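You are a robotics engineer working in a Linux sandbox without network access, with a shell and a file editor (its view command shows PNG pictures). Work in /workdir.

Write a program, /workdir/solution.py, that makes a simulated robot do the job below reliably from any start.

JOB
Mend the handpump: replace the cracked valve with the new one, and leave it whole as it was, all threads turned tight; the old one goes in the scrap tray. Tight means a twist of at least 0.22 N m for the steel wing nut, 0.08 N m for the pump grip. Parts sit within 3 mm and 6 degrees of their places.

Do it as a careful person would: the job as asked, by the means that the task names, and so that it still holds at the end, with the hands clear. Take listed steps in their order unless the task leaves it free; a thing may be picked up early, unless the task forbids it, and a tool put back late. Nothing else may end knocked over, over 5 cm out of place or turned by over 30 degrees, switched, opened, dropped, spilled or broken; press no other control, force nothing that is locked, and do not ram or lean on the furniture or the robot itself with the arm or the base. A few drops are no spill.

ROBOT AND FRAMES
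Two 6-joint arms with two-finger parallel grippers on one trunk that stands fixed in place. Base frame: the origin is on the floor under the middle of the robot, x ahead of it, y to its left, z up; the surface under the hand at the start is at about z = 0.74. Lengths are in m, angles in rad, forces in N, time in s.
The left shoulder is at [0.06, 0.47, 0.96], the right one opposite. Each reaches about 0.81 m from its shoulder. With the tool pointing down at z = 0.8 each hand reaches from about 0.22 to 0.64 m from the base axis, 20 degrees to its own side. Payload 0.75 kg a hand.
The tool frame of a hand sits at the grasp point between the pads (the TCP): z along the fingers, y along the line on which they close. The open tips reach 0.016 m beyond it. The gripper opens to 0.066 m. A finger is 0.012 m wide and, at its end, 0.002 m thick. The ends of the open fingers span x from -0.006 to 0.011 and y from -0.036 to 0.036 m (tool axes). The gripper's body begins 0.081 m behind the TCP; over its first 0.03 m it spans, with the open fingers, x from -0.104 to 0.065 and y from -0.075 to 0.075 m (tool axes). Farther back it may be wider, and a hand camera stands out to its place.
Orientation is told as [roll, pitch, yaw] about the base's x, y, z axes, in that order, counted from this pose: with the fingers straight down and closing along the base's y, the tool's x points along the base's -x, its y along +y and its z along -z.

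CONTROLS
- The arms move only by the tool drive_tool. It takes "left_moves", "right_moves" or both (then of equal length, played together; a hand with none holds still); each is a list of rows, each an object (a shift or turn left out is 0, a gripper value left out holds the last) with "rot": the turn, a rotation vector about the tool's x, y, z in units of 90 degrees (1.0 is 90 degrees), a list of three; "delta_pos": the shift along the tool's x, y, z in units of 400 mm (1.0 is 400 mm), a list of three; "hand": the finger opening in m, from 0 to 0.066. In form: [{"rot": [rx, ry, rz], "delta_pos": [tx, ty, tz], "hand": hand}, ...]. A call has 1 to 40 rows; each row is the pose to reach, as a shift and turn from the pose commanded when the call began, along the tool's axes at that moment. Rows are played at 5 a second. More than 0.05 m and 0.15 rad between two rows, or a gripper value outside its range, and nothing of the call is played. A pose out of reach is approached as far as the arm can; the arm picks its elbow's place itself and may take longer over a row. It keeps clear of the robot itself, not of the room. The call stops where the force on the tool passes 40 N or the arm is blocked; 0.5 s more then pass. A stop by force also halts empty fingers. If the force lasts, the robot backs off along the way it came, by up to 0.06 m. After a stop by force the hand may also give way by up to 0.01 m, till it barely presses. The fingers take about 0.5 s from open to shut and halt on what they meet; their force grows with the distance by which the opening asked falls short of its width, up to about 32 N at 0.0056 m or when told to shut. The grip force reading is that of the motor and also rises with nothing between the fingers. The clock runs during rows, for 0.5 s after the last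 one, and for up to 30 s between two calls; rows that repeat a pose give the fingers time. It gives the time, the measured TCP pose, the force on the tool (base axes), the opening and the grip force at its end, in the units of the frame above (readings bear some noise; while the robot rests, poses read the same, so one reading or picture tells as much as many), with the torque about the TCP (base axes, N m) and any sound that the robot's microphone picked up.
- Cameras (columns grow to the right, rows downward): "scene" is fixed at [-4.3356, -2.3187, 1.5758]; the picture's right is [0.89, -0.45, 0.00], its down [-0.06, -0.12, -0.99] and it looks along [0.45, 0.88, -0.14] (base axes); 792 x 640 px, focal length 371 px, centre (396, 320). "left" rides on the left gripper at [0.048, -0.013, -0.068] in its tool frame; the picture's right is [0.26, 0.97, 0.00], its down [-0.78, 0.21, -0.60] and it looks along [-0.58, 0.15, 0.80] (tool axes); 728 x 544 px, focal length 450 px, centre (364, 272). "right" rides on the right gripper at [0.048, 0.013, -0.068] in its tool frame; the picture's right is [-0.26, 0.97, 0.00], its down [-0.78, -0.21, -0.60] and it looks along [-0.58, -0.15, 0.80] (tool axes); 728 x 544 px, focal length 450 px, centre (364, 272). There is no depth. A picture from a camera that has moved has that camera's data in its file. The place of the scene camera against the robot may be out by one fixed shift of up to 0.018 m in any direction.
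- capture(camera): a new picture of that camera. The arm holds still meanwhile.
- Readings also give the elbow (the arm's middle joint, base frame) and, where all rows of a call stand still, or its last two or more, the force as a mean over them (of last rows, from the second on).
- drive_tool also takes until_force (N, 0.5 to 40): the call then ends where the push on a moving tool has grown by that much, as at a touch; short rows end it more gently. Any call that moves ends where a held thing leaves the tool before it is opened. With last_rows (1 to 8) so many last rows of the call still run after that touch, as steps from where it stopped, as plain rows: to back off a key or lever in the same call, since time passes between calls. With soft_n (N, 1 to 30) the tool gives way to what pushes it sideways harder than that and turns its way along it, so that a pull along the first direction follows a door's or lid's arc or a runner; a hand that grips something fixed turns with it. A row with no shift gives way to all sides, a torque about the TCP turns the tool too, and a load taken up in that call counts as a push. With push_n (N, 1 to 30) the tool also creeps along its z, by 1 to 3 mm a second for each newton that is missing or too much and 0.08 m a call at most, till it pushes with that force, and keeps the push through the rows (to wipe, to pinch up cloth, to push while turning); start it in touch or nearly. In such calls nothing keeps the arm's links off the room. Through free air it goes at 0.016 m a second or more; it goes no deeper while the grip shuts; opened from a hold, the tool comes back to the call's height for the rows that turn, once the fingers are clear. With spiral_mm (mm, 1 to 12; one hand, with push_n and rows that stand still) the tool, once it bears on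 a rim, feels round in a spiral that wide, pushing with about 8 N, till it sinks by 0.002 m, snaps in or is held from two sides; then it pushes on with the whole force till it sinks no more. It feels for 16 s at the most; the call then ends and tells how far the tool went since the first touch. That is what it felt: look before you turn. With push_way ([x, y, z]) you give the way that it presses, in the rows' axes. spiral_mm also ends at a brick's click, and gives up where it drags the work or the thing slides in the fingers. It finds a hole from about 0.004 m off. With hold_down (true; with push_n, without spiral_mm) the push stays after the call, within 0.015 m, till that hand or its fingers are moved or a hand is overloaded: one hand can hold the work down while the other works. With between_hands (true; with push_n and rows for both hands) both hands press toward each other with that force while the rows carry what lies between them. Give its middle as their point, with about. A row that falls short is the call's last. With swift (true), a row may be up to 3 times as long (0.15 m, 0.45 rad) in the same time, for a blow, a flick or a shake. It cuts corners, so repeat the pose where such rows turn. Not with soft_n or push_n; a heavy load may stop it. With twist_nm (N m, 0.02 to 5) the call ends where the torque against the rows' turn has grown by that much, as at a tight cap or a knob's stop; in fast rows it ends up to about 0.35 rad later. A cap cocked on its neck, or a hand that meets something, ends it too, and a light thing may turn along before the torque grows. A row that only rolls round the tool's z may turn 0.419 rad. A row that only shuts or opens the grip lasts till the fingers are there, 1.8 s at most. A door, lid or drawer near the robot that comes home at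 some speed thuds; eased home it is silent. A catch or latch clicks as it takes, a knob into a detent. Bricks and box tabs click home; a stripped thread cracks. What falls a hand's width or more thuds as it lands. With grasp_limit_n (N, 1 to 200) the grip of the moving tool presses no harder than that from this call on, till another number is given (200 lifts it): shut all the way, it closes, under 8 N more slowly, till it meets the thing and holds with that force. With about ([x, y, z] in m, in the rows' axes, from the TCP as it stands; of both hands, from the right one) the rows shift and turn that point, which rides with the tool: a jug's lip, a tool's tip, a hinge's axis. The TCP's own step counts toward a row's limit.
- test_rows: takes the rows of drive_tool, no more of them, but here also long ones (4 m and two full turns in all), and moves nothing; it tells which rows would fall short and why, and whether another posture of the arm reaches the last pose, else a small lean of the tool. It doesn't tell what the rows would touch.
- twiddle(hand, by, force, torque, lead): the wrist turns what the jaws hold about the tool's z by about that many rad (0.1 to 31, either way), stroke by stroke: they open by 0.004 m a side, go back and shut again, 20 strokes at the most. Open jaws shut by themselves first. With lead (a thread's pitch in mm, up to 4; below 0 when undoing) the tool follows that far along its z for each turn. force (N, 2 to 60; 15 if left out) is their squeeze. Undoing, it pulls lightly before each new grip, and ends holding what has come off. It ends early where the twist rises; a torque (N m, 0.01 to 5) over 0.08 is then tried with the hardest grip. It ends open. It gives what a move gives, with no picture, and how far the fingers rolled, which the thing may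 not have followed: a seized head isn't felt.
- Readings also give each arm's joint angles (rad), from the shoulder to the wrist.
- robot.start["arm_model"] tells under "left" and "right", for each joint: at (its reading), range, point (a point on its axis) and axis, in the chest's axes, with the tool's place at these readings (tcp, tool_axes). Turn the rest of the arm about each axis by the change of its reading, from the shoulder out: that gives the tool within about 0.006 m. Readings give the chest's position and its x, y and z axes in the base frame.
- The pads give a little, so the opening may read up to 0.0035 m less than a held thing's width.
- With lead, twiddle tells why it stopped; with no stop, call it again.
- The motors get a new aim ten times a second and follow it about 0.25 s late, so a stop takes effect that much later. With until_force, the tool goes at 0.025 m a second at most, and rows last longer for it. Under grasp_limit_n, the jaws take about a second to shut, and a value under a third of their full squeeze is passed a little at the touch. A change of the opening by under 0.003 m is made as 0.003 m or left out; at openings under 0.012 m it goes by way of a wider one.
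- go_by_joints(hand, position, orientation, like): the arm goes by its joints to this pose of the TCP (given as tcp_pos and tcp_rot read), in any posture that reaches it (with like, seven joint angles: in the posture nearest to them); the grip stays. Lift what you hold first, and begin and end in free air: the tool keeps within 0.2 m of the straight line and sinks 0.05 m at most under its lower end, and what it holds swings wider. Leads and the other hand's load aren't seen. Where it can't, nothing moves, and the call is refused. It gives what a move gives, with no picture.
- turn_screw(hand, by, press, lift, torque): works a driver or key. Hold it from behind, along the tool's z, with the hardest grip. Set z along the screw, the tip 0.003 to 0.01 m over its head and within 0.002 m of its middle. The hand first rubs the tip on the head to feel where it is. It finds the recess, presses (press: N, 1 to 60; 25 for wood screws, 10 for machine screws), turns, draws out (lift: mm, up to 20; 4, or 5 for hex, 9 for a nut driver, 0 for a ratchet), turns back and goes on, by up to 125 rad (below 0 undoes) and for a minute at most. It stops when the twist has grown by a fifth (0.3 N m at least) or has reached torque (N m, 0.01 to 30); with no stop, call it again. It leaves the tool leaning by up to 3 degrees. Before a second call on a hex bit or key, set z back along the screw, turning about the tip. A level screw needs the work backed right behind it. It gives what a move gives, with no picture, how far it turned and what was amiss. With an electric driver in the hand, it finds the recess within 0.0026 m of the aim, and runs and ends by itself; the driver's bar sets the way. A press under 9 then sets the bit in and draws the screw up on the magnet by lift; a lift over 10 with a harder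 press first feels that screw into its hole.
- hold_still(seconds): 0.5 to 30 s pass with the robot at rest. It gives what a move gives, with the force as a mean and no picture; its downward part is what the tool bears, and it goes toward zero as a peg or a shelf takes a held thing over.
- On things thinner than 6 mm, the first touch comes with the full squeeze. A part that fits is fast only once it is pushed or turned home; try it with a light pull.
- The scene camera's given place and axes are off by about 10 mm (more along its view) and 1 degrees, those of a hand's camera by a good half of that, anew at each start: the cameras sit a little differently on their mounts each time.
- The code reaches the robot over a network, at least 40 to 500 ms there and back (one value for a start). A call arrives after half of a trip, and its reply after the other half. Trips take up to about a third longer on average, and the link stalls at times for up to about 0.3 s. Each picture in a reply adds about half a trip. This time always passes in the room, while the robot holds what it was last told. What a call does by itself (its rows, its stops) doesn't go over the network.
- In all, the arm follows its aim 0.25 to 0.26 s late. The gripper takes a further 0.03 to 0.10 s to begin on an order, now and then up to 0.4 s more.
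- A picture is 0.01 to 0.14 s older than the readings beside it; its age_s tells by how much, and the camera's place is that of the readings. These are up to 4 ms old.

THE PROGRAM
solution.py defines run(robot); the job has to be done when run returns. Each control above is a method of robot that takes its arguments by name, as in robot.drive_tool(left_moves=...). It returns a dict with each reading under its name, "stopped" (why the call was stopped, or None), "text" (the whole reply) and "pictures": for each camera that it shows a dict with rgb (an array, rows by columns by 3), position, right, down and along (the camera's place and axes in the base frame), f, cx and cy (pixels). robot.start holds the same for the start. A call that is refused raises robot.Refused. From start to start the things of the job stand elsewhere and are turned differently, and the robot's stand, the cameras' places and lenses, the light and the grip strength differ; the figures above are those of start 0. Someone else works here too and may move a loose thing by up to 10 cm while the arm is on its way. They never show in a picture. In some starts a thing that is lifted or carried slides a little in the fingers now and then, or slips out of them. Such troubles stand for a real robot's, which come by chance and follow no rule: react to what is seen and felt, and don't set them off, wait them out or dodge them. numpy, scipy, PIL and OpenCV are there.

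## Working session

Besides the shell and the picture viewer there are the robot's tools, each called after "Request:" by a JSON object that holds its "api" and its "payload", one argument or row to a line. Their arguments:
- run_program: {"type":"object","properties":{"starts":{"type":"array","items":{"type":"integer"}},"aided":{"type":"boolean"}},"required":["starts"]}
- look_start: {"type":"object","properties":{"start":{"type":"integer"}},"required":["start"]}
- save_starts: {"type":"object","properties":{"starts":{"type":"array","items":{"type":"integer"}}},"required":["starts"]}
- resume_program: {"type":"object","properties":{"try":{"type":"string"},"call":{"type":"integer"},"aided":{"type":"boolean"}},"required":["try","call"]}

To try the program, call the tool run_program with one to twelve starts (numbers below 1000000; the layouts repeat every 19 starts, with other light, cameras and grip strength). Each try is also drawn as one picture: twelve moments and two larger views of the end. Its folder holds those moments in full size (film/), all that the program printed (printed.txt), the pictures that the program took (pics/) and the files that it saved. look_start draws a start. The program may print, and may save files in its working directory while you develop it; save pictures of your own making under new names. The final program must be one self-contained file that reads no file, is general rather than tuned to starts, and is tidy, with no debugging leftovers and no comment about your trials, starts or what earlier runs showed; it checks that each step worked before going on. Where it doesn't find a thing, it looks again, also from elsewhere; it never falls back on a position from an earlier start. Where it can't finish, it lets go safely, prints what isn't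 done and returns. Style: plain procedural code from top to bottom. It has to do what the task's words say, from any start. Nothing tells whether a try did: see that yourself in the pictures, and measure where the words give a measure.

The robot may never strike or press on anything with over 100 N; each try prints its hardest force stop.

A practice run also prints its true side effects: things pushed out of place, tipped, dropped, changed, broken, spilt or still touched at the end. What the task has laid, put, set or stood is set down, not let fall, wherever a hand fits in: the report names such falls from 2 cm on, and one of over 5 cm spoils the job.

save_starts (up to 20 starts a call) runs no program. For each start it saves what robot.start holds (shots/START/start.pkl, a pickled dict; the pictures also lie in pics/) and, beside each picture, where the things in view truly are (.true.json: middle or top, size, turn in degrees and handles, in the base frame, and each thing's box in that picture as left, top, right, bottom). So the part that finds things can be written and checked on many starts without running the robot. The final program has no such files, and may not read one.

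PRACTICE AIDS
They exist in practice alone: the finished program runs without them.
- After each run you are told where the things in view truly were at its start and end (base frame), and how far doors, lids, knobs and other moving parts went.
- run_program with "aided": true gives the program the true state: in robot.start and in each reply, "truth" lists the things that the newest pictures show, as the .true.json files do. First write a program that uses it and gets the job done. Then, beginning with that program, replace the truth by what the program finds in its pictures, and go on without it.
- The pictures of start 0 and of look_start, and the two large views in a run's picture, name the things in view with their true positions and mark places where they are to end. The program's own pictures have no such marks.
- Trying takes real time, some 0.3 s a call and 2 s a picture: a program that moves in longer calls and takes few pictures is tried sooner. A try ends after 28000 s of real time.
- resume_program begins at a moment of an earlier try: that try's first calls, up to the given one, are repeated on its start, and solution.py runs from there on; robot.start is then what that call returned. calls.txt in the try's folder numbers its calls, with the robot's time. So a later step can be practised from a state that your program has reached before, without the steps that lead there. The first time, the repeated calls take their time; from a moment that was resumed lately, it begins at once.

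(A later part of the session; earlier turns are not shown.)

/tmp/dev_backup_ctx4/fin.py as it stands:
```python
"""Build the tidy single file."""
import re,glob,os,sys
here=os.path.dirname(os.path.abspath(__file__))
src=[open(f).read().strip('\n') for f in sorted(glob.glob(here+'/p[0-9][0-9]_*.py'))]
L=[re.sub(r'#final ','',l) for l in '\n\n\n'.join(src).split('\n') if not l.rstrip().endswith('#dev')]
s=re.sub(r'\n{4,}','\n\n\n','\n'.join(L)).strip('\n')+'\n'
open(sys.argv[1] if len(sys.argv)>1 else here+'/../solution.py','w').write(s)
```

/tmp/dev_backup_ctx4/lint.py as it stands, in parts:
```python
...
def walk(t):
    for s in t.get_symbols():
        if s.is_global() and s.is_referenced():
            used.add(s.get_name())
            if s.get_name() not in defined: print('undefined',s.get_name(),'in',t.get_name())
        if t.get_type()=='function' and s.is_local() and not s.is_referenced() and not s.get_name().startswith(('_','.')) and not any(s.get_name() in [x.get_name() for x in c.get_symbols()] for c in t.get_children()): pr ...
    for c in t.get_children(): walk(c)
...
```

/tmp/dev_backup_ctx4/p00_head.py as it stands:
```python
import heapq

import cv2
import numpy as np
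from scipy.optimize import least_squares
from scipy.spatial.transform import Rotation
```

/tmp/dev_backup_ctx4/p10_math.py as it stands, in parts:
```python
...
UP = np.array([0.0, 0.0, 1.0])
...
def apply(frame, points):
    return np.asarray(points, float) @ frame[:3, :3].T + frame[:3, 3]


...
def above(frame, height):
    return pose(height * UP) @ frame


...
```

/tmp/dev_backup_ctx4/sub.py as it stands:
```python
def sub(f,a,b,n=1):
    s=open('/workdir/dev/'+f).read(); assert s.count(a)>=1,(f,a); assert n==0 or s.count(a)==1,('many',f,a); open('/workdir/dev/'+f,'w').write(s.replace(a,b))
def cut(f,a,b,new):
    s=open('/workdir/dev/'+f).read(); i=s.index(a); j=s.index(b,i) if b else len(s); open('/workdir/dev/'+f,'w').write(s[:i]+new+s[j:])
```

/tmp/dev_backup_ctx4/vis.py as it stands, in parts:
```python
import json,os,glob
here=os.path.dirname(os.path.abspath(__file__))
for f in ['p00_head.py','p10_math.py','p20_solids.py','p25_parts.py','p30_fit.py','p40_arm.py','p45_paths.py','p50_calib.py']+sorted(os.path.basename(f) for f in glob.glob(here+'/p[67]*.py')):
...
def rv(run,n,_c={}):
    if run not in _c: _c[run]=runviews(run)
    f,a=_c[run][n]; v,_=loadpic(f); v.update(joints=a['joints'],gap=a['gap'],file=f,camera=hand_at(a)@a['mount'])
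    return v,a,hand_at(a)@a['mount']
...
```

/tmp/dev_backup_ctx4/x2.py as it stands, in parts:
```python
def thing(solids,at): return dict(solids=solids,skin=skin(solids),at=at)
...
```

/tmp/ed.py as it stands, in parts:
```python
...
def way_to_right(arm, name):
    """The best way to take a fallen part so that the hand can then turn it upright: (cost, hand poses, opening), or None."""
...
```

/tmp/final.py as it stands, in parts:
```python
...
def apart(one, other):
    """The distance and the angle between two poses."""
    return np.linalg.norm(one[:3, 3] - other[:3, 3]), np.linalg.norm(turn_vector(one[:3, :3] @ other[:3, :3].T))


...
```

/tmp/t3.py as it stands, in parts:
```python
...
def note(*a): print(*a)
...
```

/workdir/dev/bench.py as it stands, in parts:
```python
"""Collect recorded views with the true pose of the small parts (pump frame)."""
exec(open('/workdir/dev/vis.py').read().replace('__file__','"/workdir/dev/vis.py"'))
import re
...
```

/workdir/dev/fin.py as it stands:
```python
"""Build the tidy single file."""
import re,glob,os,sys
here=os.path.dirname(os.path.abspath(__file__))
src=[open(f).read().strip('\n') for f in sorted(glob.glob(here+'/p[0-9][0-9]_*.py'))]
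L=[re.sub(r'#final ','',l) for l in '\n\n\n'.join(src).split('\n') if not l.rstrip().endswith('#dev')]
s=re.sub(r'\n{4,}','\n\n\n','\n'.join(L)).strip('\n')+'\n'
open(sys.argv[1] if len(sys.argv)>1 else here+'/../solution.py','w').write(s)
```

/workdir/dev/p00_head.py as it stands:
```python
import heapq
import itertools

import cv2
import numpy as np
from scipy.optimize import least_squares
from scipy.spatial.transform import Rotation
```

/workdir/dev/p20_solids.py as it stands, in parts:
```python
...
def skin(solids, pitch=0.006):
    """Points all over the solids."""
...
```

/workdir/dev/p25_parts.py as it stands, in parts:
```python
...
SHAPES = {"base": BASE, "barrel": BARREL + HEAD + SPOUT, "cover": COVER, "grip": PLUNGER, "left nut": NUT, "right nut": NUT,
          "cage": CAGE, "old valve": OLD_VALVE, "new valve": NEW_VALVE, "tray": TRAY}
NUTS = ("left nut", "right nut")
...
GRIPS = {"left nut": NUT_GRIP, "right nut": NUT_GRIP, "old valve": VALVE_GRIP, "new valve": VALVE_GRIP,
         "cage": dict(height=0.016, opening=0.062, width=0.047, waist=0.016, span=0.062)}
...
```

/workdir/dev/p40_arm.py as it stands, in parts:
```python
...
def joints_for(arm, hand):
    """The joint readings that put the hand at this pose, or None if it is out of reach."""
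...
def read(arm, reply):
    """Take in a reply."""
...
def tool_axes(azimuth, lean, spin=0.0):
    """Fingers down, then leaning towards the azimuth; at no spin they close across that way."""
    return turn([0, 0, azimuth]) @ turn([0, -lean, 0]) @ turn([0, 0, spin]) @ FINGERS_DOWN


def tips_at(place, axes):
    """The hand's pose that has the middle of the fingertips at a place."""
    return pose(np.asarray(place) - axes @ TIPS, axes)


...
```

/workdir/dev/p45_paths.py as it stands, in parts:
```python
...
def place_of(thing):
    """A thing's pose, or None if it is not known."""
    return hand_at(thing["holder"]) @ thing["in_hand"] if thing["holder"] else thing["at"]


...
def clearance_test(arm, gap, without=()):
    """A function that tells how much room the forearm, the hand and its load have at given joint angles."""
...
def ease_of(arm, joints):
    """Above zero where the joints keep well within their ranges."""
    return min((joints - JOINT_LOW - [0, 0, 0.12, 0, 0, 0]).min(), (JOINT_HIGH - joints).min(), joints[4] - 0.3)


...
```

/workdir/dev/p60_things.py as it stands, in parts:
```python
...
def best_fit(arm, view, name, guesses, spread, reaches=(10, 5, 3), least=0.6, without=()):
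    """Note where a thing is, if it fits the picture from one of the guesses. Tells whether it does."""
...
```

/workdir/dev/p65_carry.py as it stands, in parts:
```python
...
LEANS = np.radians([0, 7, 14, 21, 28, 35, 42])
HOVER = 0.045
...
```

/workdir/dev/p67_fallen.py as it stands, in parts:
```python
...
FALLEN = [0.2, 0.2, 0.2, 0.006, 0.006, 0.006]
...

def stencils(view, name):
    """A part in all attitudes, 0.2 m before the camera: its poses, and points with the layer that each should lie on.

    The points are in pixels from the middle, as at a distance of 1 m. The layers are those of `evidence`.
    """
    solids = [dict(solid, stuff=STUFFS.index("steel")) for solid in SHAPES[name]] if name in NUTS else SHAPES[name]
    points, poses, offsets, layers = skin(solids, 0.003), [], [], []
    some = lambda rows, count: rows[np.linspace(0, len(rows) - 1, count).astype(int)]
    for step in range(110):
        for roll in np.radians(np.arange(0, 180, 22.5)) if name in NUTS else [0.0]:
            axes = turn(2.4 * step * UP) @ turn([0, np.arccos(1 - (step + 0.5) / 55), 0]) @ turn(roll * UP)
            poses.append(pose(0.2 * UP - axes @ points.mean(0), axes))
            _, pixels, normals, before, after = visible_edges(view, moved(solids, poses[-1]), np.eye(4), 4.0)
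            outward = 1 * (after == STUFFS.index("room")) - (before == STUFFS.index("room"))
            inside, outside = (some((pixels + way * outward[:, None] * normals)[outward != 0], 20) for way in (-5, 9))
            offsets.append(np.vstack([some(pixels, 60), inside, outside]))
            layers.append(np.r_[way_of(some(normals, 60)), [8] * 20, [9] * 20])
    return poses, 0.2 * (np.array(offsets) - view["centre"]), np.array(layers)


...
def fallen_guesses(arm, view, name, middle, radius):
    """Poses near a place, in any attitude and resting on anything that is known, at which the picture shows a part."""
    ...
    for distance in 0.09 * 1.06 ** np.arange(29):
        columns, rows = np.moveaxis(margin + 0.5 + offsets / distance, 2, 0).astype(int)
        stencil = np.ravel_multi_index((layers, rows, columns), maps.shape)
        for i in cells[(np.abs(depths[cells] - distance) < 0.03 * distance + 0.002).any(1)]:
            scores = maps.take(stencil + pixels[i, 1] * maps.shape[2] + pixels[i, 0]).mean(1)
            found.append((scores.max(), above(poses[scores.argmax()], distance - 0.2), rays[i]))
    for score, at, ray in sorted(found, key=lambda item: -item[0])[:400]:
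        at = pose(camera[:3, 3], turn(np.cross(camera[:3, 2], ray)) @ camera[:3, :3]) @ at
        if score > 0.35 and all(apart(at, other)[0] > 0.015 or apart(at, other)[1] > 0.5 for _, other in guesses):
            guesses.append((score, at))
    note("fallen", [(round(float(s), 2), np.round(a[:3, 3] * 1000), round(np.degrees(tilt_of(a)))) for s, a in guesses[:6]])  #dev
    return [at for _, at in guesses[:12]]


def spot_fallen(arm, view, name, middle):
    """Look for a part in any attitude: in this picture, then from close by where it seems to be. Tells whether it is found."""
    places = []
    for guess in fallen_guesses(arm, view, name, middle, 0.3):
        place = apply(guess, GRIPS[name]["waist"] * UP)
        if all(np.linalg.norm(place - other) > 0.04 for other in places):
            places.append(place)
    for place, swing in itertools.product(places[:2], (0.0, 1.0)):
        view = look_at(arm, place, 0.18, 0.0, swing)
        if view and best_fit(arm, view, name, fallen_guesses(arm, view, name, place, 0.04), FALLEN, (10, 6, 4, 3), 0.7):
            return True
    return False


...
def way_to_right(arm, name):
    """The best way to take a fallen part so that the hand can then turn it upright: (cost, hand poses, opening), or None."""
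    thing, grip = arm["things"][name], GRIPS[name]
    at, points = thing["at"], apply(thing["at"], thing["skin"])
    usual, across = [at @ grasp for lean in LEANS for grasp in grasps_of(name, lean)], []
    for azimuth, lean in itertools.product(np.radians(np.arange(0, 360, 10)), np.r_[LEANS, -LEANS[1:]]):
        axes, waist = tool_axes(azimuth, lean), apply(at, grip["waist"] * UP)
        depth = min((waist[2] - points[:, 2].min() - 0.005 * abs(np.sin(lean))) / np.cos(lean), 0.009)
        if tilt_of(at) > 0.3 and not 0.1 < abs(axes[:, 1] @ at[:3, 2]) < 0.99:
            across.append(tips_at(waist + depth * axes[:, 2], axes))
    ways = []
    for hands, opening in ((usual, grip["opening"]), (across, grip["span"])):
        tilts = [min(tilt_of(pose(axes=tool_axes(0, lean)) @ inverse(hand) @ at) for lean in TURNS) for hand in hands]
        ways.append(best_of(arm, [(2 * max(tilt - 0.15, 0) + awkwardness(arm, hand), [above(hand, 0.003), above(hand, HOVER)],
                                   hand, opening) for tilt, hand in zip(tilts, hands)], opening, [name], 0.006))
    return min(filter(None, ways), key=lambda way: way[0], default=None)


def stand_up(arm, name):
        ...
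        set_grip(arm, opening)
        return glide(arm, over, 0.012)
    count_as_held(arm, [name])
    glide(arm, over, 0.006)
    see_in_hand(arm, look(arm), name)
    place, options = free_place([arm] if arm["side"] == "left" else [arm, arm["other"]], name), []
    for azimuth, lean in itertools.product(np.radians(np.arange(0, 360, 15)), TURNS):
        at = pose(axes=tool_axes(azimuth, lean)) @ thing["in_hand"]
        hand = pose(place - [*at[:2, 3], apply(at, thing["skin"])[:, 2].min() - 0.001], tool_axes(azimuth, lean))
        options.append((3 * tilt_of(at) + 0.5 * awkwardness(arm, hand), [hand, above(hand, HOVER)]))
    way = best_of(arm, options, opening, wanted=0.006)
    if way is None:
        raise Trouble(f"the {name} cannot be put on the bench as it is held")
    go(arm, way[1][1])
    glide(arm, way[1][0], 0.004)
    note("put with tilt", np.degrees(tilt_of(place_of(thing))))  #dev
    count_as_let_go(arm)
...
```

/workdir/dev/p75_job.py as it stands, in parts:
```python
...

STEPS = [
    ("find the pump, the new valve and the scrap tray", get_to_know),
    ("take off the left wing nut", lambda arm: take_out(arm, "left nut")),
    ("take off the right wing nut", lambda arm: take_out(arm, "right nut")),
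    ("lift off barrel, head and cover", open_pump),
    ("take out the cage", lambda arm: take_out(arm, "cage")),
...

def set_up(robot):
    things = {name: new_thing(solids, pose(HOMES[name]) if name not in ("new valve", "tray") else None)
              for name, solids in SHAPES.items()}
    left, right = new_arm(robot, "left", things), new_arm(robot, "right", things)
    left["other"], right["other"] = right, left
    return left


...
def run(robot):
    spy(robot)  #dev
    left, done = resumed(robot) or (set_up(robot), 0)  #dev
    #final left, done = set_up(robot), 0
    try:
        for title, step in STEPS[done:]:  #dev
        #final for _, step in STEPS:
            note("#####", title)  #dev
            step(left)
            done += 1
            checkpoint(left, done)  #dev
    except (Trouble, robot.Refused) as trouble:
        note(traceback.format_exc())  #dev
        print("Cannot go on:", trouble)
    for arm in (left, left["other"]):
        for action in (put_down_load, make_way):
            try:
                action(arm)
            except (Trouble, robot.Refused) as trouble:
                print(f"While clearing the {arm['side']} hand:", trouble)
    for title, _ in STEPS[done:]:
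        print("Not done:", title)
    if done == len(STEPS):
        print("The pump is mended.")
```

```bash
cd /workdir; cat dev/vis.py | head -40; cat > /tmp/t1.py <<'E'
exec(open('/workdir/dev/vis.py').read().replace('__file__','"/workdir/dev/vis.py"'))
import time
v,a,c=rv('045_start200',60)
th=a['things']
for k in th: th[k]['skin']=skin(th[k]['solids'])
name='old valve'
ok=best_fit(a,v,name,fallen_guesses(a,v,name,np.array([-0.14,-0.08,0.015]),0.04),FALLEN,(10,6,4,3),0.7)
print(ok, th[name]['at'])
at=th[name]['at']; print('low',apply(at,th[name]['skin'])[:,2].min())
print(way_to_right(a,name))
E
python /tmp/t1.py 2>&1 | tail -20 | cut -c1-200
```

```text
import json,os,glob
here=os.path.dirname(os.path.abspath(__file__))
for f in ['p00_head.py','p10_math.py','p20_solids.py','p25_parts.py','p30_fit.py','p40_arm.py','p45_paths.py','p50_calib.py']+sorted(os.path.basename(f) for f in glob.glob(here+'/p[67]*.py')):
    exec(compile(open(os.path.join(here,f)).read(),f,'exec'))
np.set_printoptions(precision=4, suppress=True, linewidth=170)
def loadpic(path):
    c=json.load(open(path.replace('.png','.json'))); c['rgb']=cv2.imread(path)[...,::-1].copy()
    v=prepare(c); v['raw']=c['rgb']
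    A=np.array([c['right'],c['down'],c['along']]).T
    u,_,w=np.linalg.svd(A)
    return v,pose(c['position'],u@w)
def overlay(view,solids,camera,scale=1,reach=3,crop=None,im=None):
    pts,px,n,a,b=visible_edges(view,solids,camera,4)
    off,clear=search_edges(view,px,n,a,b,reach)
    if im is None: im=cv2.resize(view['raw'][...,::-1],None,fx=scale,fy=scale,interpolation=cv2.INTER_CUBIC)
    for p,o,c in zip(px,off,clear):
        col=(0,255,0) if c>0 and abs(o)<1 else (0,255,255) if c>0 else (255,0,255)
        cv2.circle(im,tuple(int(x) for x in np.round(((p+.5)*scale-.5)*16)),14,col,-1,cv2.LINE_AA,4)
    return im
def sheet(ims,cols,path='/workdir/v/t.png',rot=True,scale=1):
    ims=[cv2.rotate(i,cv2.ROTATE_180) if rot else i for i in ims]
    if scale!=1: ims=[cv2.resize(i,None,fx=scale,fy=scale,interpolation=cv2.INTER_AREA if scale<1 else cv2.INTER_CUBIC) for i in ims]
    while len(ims)%cols: ims.append(ims[0]*0)
    cv2.imwrite(path,np.vstack([np.hstack(ims[i:i+cols]) for i in range(0,len(ims),cols)]))
import pickle,glob
def _load(name):
    class U(pickle.Unpickler):
        def persistent_load(self,k): return None
    a=U(open(name,'rb')).load()
    for t in a.get('things',{}).values():
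        if isinstance(t,dict) and t.get('skin',0) is None: t['skin']=_skin(t['solids'])
    if isinstance(a.get('things',{}).get('base'),dict): fresh(a['things'])
    return a
def fresh(T):
    for k,S in SHAPES.items(): T[k]['solids']=S
_sk={}
def _skin(s):
    k=pickle.dumps(s)
    if k not in _sk: _sk[k]=skin(s)
    return _sk[k]
True [[-0.3968  0.894  -0.2082 -0.1395]
 [ 0.4967  0.3999  0.7703 -0.0842]
 [ 0.7719  0.2023 -0.6027  0.0198]
 [ 0.      0.      0.      1.    ]]
low 0.0011650123259627637
None
```

```bash
cd /workdir; cat >> /tmp/t1.py <<'E'
grip=GRIPS[name]; points=apply(at,th[name]['skin'])
room=clearance_test(a,0.054,[name])
for azimuth, lean in itertools.product(np.radians(np.arange(0, 360, 10)), np.r_[LEANS, -LEANS[1:]][[0,3,6,9,12]]):
    axes, waist = tool_axes(azimuth, lean), apply(at, grip["waist"] * UP)
    depth = min((waist[2] - points[:, 2].min() - 0.005 * abs(np.sin(lean))) / np.cos(lean), 0.009)
    if not 0.1 < abs(axes[:, 1] @ at[:3, 2]) < 0.99:
        h=tips_at(waist + depth * axes[:, 2], axes)
        js=[joints_for(a,x) for x in (above(h,0.003),above(h,HOVER))]
        print(round(np.degrees(azimuth)),round(np.degrees(lean)),[None if j is None else (round(ease_of(a,j),2),round(room(j),4)) for j in js])
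print({k:(None if place_of(t) is None else np.round(place_of(t)[:3,3],3)) for k,t in th.items()})
E
python /tmp/t1.py 2>&1 | tail -24 | cut -c1-600
```

```text
 [ 0.      0.      0.      1.    ]]
low 0.0011650123259627637
None
100 0 [(np.float64(0.12), np.float64(-0.0016)), (np.float64(0.12), 0.03)]
100 21 [None, None]
100 42 [None, None]
100 -21 [(np.float64(0.25), np.float64(-0.0024)), (np.float64(0.34), np.float64(0.0285))]
100 -42 [(np.float64(0.06), np.float64(-0.0023)), (np.float64(0.06), 0.03)]
110 0 [None, None]
110 21 [None, None]
110 42 [None, None]
110 -21 [(np.float64(0.15), np.float64(-0.0013)), (np.float64(0.11), np.float64(0.0299))]
110 -42 [(np.float64(-0.06), np.float64(-0.0015)), (np.float64(-0.09), np.float64(0.0288))]
280 0 [(np.float64(0.29), np.float64(-0.0016)), (np.float64(0.36), 0.03)]
280 21 [(np.float64(0.27), np.float64(-0.0016)), (np.float64(0.36), np.float64(0.0276))]
280 42 [(np.float64(0.06), np.float64(-0.0023)), (np.float64(0.06), np.float64(0.0295))]
280 -21 [None, None]
280 -42 [None, None]
290 0 [(np.float64(0.29), np.float64(-0.0014)), (np.float64(0.36), 0.03)]
290 21 [(np.float64(0.22), np.float64(-0.0013)), (np.float64(0.31), np.float64(0.0299))]
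290 42 [(np.float64(-0.07), np.float64(-0.0015)), (np.float64(-0.09), np.float64(0.026))]
290 -21 [None, None]
290 -42 [None, None]
{'base': array([0., 0., 0.]), 'barrel': array([-0.002,  0.229, -0.035]), 'cover': array([-0.003,  0.229, -0.035]), 'grip': array([-0.001,  0.228, -0.054]), 'left nut': array([-0.1  , -0.057, -0.   ]), 'right nut': array([-0.188,  0.074, -0.   ]), 'cage': array([-0.036, -0.207, -0.   ]), 'old valve': array([-0.14 , -0.084,  0.02 ]), 'new valve': array([-0.11 ,  0.055, -0.   ]), 'tray': array([ 0.14 , -0.299, -0.001])}
```

```bash
cd /workdir; cat > /tmp/e.py <<'E'
import sys; sys.path.insert(0,'/workdir/dev'); from sub import *
f='/workdir/dev/p67_fallen.py'
sub(f,'''    places = []
    for guess in fallen_guesses(arm, view, name, middle, 0.3):''','''    thing, places = arm["things"][name], []
    for guess in fallen_guesses(arm, view, name, middle, 0.3):''')
sub(f,'''        if view and best_fit(arm, view, name, fallen_guesses(arm, view, name, place, 0.04), FALLEN, (10, 6, 4, 3), 0.7):
            return True
    return False
''','''        guesses = fallen_guesses(arm, view, name, place, 0.04) if view else []
        if best_fit(arm, view, name, guesses, FALLEN, (10, 6, 4, 3), 0.7) and lowest(thing, thing["at"]) > -0.005:
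            return True
        thing["at"] = None
    return False
''')
sub(f,'''def stencils(view, name):''','''def lowest(thing, at):
    return apply(at, thing["skin"])[:, 2].min()


def stencils(view, name):''')
sub(f,'''    at, points = thing["at"], apply(thing["at"], thing["skin"])
''','''    at, floor = thing["at"], lowest(thing, thing["at"])
''')
sub(f,"waist[2] - points[:, 2].min() - 0.005","waist[2] - floor - 0.005")
sub(f,'''apply(at, thing["skin"])[:, 2].min() - 0.001], tool_axes''','''lowest(thing, at) - 0.001], tool_axes''')
sub(f,'''        if score > 0.35 and all(apart(at, other)[0] > 0.015 or apart(at, other)[1] > 0.5 for _, other in guesses):
''','''        new = all(apart(at, other)[0] > 0.015 or apart(at, other)[1] > 0.5 for _, other in guesses)
        if score > 0.35 and new and lowest(thing, at) > -0.02:
''')
f='/workdir/dev/p75_job.py'
cut(f,'STEPS = [','def set_up(robot):','''STEPS = [  # what is to be done, the function that does it, and the part that it works on
    ("find the pump, the new valve and the scrap tray", get_to_know),
    ("take off the left wing nut", take_out, "left nut"),
    ("take off the right wing nut", take_out, "right nut"),
    ("lift off barrel, head and cover", open_pump),
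    ("take out the cage", take_out, "cage"),
    ("put the cracked valve in the scrap tray", scrap_old_valve),
    ("put in the new valve", put_in, "new valve"),
    ("put back the cage", put_in, "cage"),
    ("put back barrel, head and cover", close_pump),
    ("screw on the left wing nut", screw_on, "left nut"),
    ("screw on the right wing nut", screw_on, "right nut"),
    ("tighten the wing nuts", tighten_nuts),
]


''')
sub(f,'''        for title, step in STEPS[done:]:  #dev
        #final for _, step in STEPS:
            note("#####", title)  #dev
            step(left)
''','''        for title, step, *part in STEPS[done:]:  #dev
        #final for _, step, *part in STEPS:
            note("#####", title)  #dev
            step(left, *part)
''')
sub(f,"for title, _ in STEPS[done:]:","for title, *_ in STEPS[done:]:")
f='/workdir/dev/p00_head.py'
sub(f,'import heapq\n','''"""Mend the handpump: change its cracked valve for the new one and screw it together again.

The left arm takes off the two wing nuts, lifts barrel, head, cover and plunger off as one stack (so the
pump grip's thread stays tight), changes the valve under the cage, and puts everything back in reverse order.
The right arm watches the stack go over the rods, and carries what lies out of the left arm's reach.

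Things are found by fitting simple solids to the edges in the hand cameras' pictures. The pump also serves
to measure the errors of the joints and cameras. The file goes from these tools up to the job, in `run`.
"""
import heapq
''')
E
cat dev/sub.py; python /tmp/e.py; sed -n '/^STEPS/,/^def put_down_load/p' dev/p75_job.py; python dev/fin.py /tmp/final.py; wc /tmp/final.py; cat dev/lint.py
```

```text
def sub(f,a,b,n=1):
    s=open('/workdir/dev/'+f).read(); assert s.count(a)>=1,(f,a); assert n==0 or s.count(a)==1,('many',f,a); open('/workdir/dev/'+f,'w').write(s.replace(a,b))
def cut(f,a,b,new):
    s=open('/workdir/dev/'+f).read(); i=s.index(a); j=s.index(b,i) if b else len(s); open('/workdir/dev/'+f,'w').write(s[:i]+new+s[j:])
STEPS = [
    ("find the pump, the new valve and the scrap tray", get_to_know),
    ("take off the left wing nut", lambda arm: take_out(arm, "left nut")),
    ("take off the right wing nut", lambda arm: take_out(arm, "right nut")),
    ("lift off barrel, head and cover", open_pump),
    ("take out the cage", lambda arm: take_out(arm, "cage")),
    ("put the cracked valve in the scrap tray", scrap_old_valve),
    ("put in the new valve", lambda arm: put_in(arm, "new valve")),
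    ("put back the cage", lambda arm: put_in(arm, "cage")),
    ("put back barrel, head and cover", close_pump),
    ("screw on the left wing nut", lambda arm: screw_on(arm, "left nut")),
    ("screw on the right wing nut", lambda arm: screw_on(arm, "right nut")),
    ("tighten the wing nuts", tighten_nuts),
]


def set_up(robot):
    things = {name: new_thing(solids, pose(HOMES[name]) if name not in ("new valve", "tray") else None)
              for name, solids in SHAPES.items()}
    left, right = new_arm(robot, "left", things), new_arm(robot, "right", things)
    left["other"], right["other"] = right, left
    return left


def put_down_load(arm):
  2322  14294 113015 /tmp/final.py
import ast,builtins,sys
src=open('/workdir/solution.py').read(); tree=ast.parse(src)
import symtable
top=symtable.symtable(src,'s','exec')
defined={s.get_name() for s in top.get_symbols() if s.is_assigned() or s.is_imported() or s.is_namespace()}|set(dir(builtins))
used=set()
def walk(t):
    for s in t.get_symbols():
        if s.is_global() and s.is_referenced():
            used.add(s.get_name())
            if s.get_name() not in defined: print('undefined',s.get_name(),'in',t.get_name())
        if t.get_type()=='function' and s.is_local() and not s.is_referenced() and not s.get_name().startswith(('_','.')) and not any(s.get_name() in [x.get_name() for x in c.get_symbols()] for c in t.get_children()): print('unused local',s.get_name(),'in',t.get_name())
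    for c in t.get_children(): walk(c)
walk(top)
print('unused:',sorted(defined-set(dir(builtins))-used))
sig={n.name:n for n in tree.body if isinstance(n,ast.FunctionDef)}
for n in ast.walk(tree):
    if isinstance(n,ast.Call) and isinstance(n.func,ast.Name) and n.func.id in sig and not any(isinstance(a,ast.Starred) for a in n.args):
        f=sig[n.func.id].args; names=[a.arg for a in f.args]; need=len(names)-len(f.defaults)
        kw=[k.arg for k in n.keywords if k.arg]
        if (len(n.args)>len(names) and not f.vararg) or len(n.args)+len([k for k in kw if k in names[:need]])<need or (not f.kwarg and any(k not in names for k in kw)): print('bad call',n.func.id,n.lineno)Traceback (most recent call last):
  File "/tmp/e.py", line 3, in <module>
    sub(f,'''    places = []
    ~~~^^^^^^^^^^^^^^^^^^^^^
        for guess in fallen_guesses(arm, view, name, middle, 0.3):''','''    thing, places = arm["things"][name], []
        ^^^^^^^^^^^^^^^^^^^^^^^^^^^^^^^^^^^^^^^^^^^^^^^^^^^^^^^^^^^^^^^^^^^^^^^^^^^^^^^^^^^^^^^^^^^^^^^^^^^^^^^^^^^^
        for guess in fallen_guesses(arm, view, name, middle, 0.3):''')
        ^^^^^^^^^^^^^^^^^^^^^^^^^^^^^^^^^^^^^^^^^^^^^^^^^^^^^^^^^^^^^^
  File "/workdir/dev/sub.py", line 2, in sub
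    s=open('/workdir/dev/'+f).read(); assert s.count(a)>=1,(f,a); assert n==0 or s.count(a)==1,('many',f,a); open('/workdir/dev/'+f,'w').write(s.replace(a,b))
      ~~~~^^^^^^^^^^^^^^^^^^^
FileNotFoundError: [Errno 2] No such file or directory: '/workdir/dev//workdir/dev/p67_fallen.py'
```

```bash
cd /workdir; sed -i "s#f='/workdir/dev/#f='#" /tmp/e.py; python /tmp/e.py && python dev/fin.py && python dev/lint.py; grep -nE "note\(|trace\(|keep\(|#dev|#final|traceback|pickle|open\(" solution.py | head; awk 'length>130' solution.py | wc -l; awk 'length>120' solution.py | wc -l; wc solution.py; python /tmp/t1.py 2>&1 | head -3 | cut -c1-200; python -m pyflakes solution.py 2>&1 | head -3
```

```text
unused local low in prism
unused local high in prism
unused local frame in moved
unused local edges in moved
unused local xs in section
unused local ys in section
unused local spacing in visible_edges
unused local strength in edge_maps
unused local way in edge_maps
unused local arm in short_steps
unused local arm in line_to
unused local without in clearance_test
unused local arm in rows_between
unused local top in route
unused local arm in ease_of
unused local start in genexpr
unused local without in fit_pump
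unused local hiding in look_at
unused local solids in find_pump
unused local hand in find_pump
unused local middle in tray_guesses
unused local angle in tray_guesses
unused local left in find
unused local height in grasps_of
unused local at in way_to_take
unused local last in way_to_take
unused local arm in leans_for
unused local place in leans_for
unused local z in fallen_guesses
unused local way in easing_off
unused local high in stroke
unused local leans in unscrew
unused local at in unscrew
unused: ['run']
3
39
  2338  14444 113826 solution.py
True [[-0.3968  0.894  -0.2082 -0.1395]
 [ 0.4967  0.3999  0.7703 -0.0842]
 [ 0.7719  0.2023 -0.6027  0.0198]
python3.13: No module named pyflakes
```

```bash
cd /workdir; cat > dev/lint2.py <<'E'
import ast,sys
src=open('/workdir/solution.py').read(); tree=ast.parse(src)
for f in tree.body:
    if isinstance(f,ast.FunctionDef):
        st={n.id for n in ast.walk(f) if isinstance(n,ast.Name) and isinstance(n.ctx,ast.Store)}|{a.arg for n in ast.walk(f) if isinstance(n,ast.arguments) for a in n.args}
        ld={n.id for n in ast.walk(f) if isinstance(n,ast.Name) and isinstance(n.ctx,ast.Load)}
        for x in st-ld-{'_'}: print('unused',x,'in',f.name)
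import re
keys=re.findall(r'(?:\b(\w+)=)',src)
for k in sorted(set(re.findall(r'\["(\w+)"\]',src))):
    n=len(re.findall(r'"%s"'%k,src))
    if n<2: print('key once',k)
E
python dev/lint2.py; grep -n "ease_of(" dev/p*.py | cut -c1-120; awk 'length>125 {print FILENAME": "FNR": "length}' solution.py
```

```text
unused arm in ease_of
unused z in fallen_guesses
key once base_doubt
key once cx
key once cy
key once force
key once height
key once height_doubt
key once position
key once span
key once stopped
key once text
dev/p45_paths.py:171:def ease_of(arm, joints):
dev/p45_paths.py:186:        ease = min(-1 if joints is None else ease_of(arm, joints) for joints in postures)
dev/p70_nuts.py:31:            if lean < best[0] and all(joints is not None and ease_of(arm, joints) > 0 for joints in p
dev/p70_nuts.py:33:                cost = lean + 40 * max(0.006 - least, 0) + max(0.15 - ease_of(arm, postures[1]), 0)
solution.py: 406: 126
solution.py: 948: 126
solution.py: 1120: 126
solution.py: 1261: 128
solution.py: 1276: 127
solution.py: 1558: 126
solution.py: 1601: 127
solution.py: 1633: 126
solution.py: 1761: 136
solution.py: 1961: 145
solution.py: 2114: 132
solution.py: 2236: 126
```

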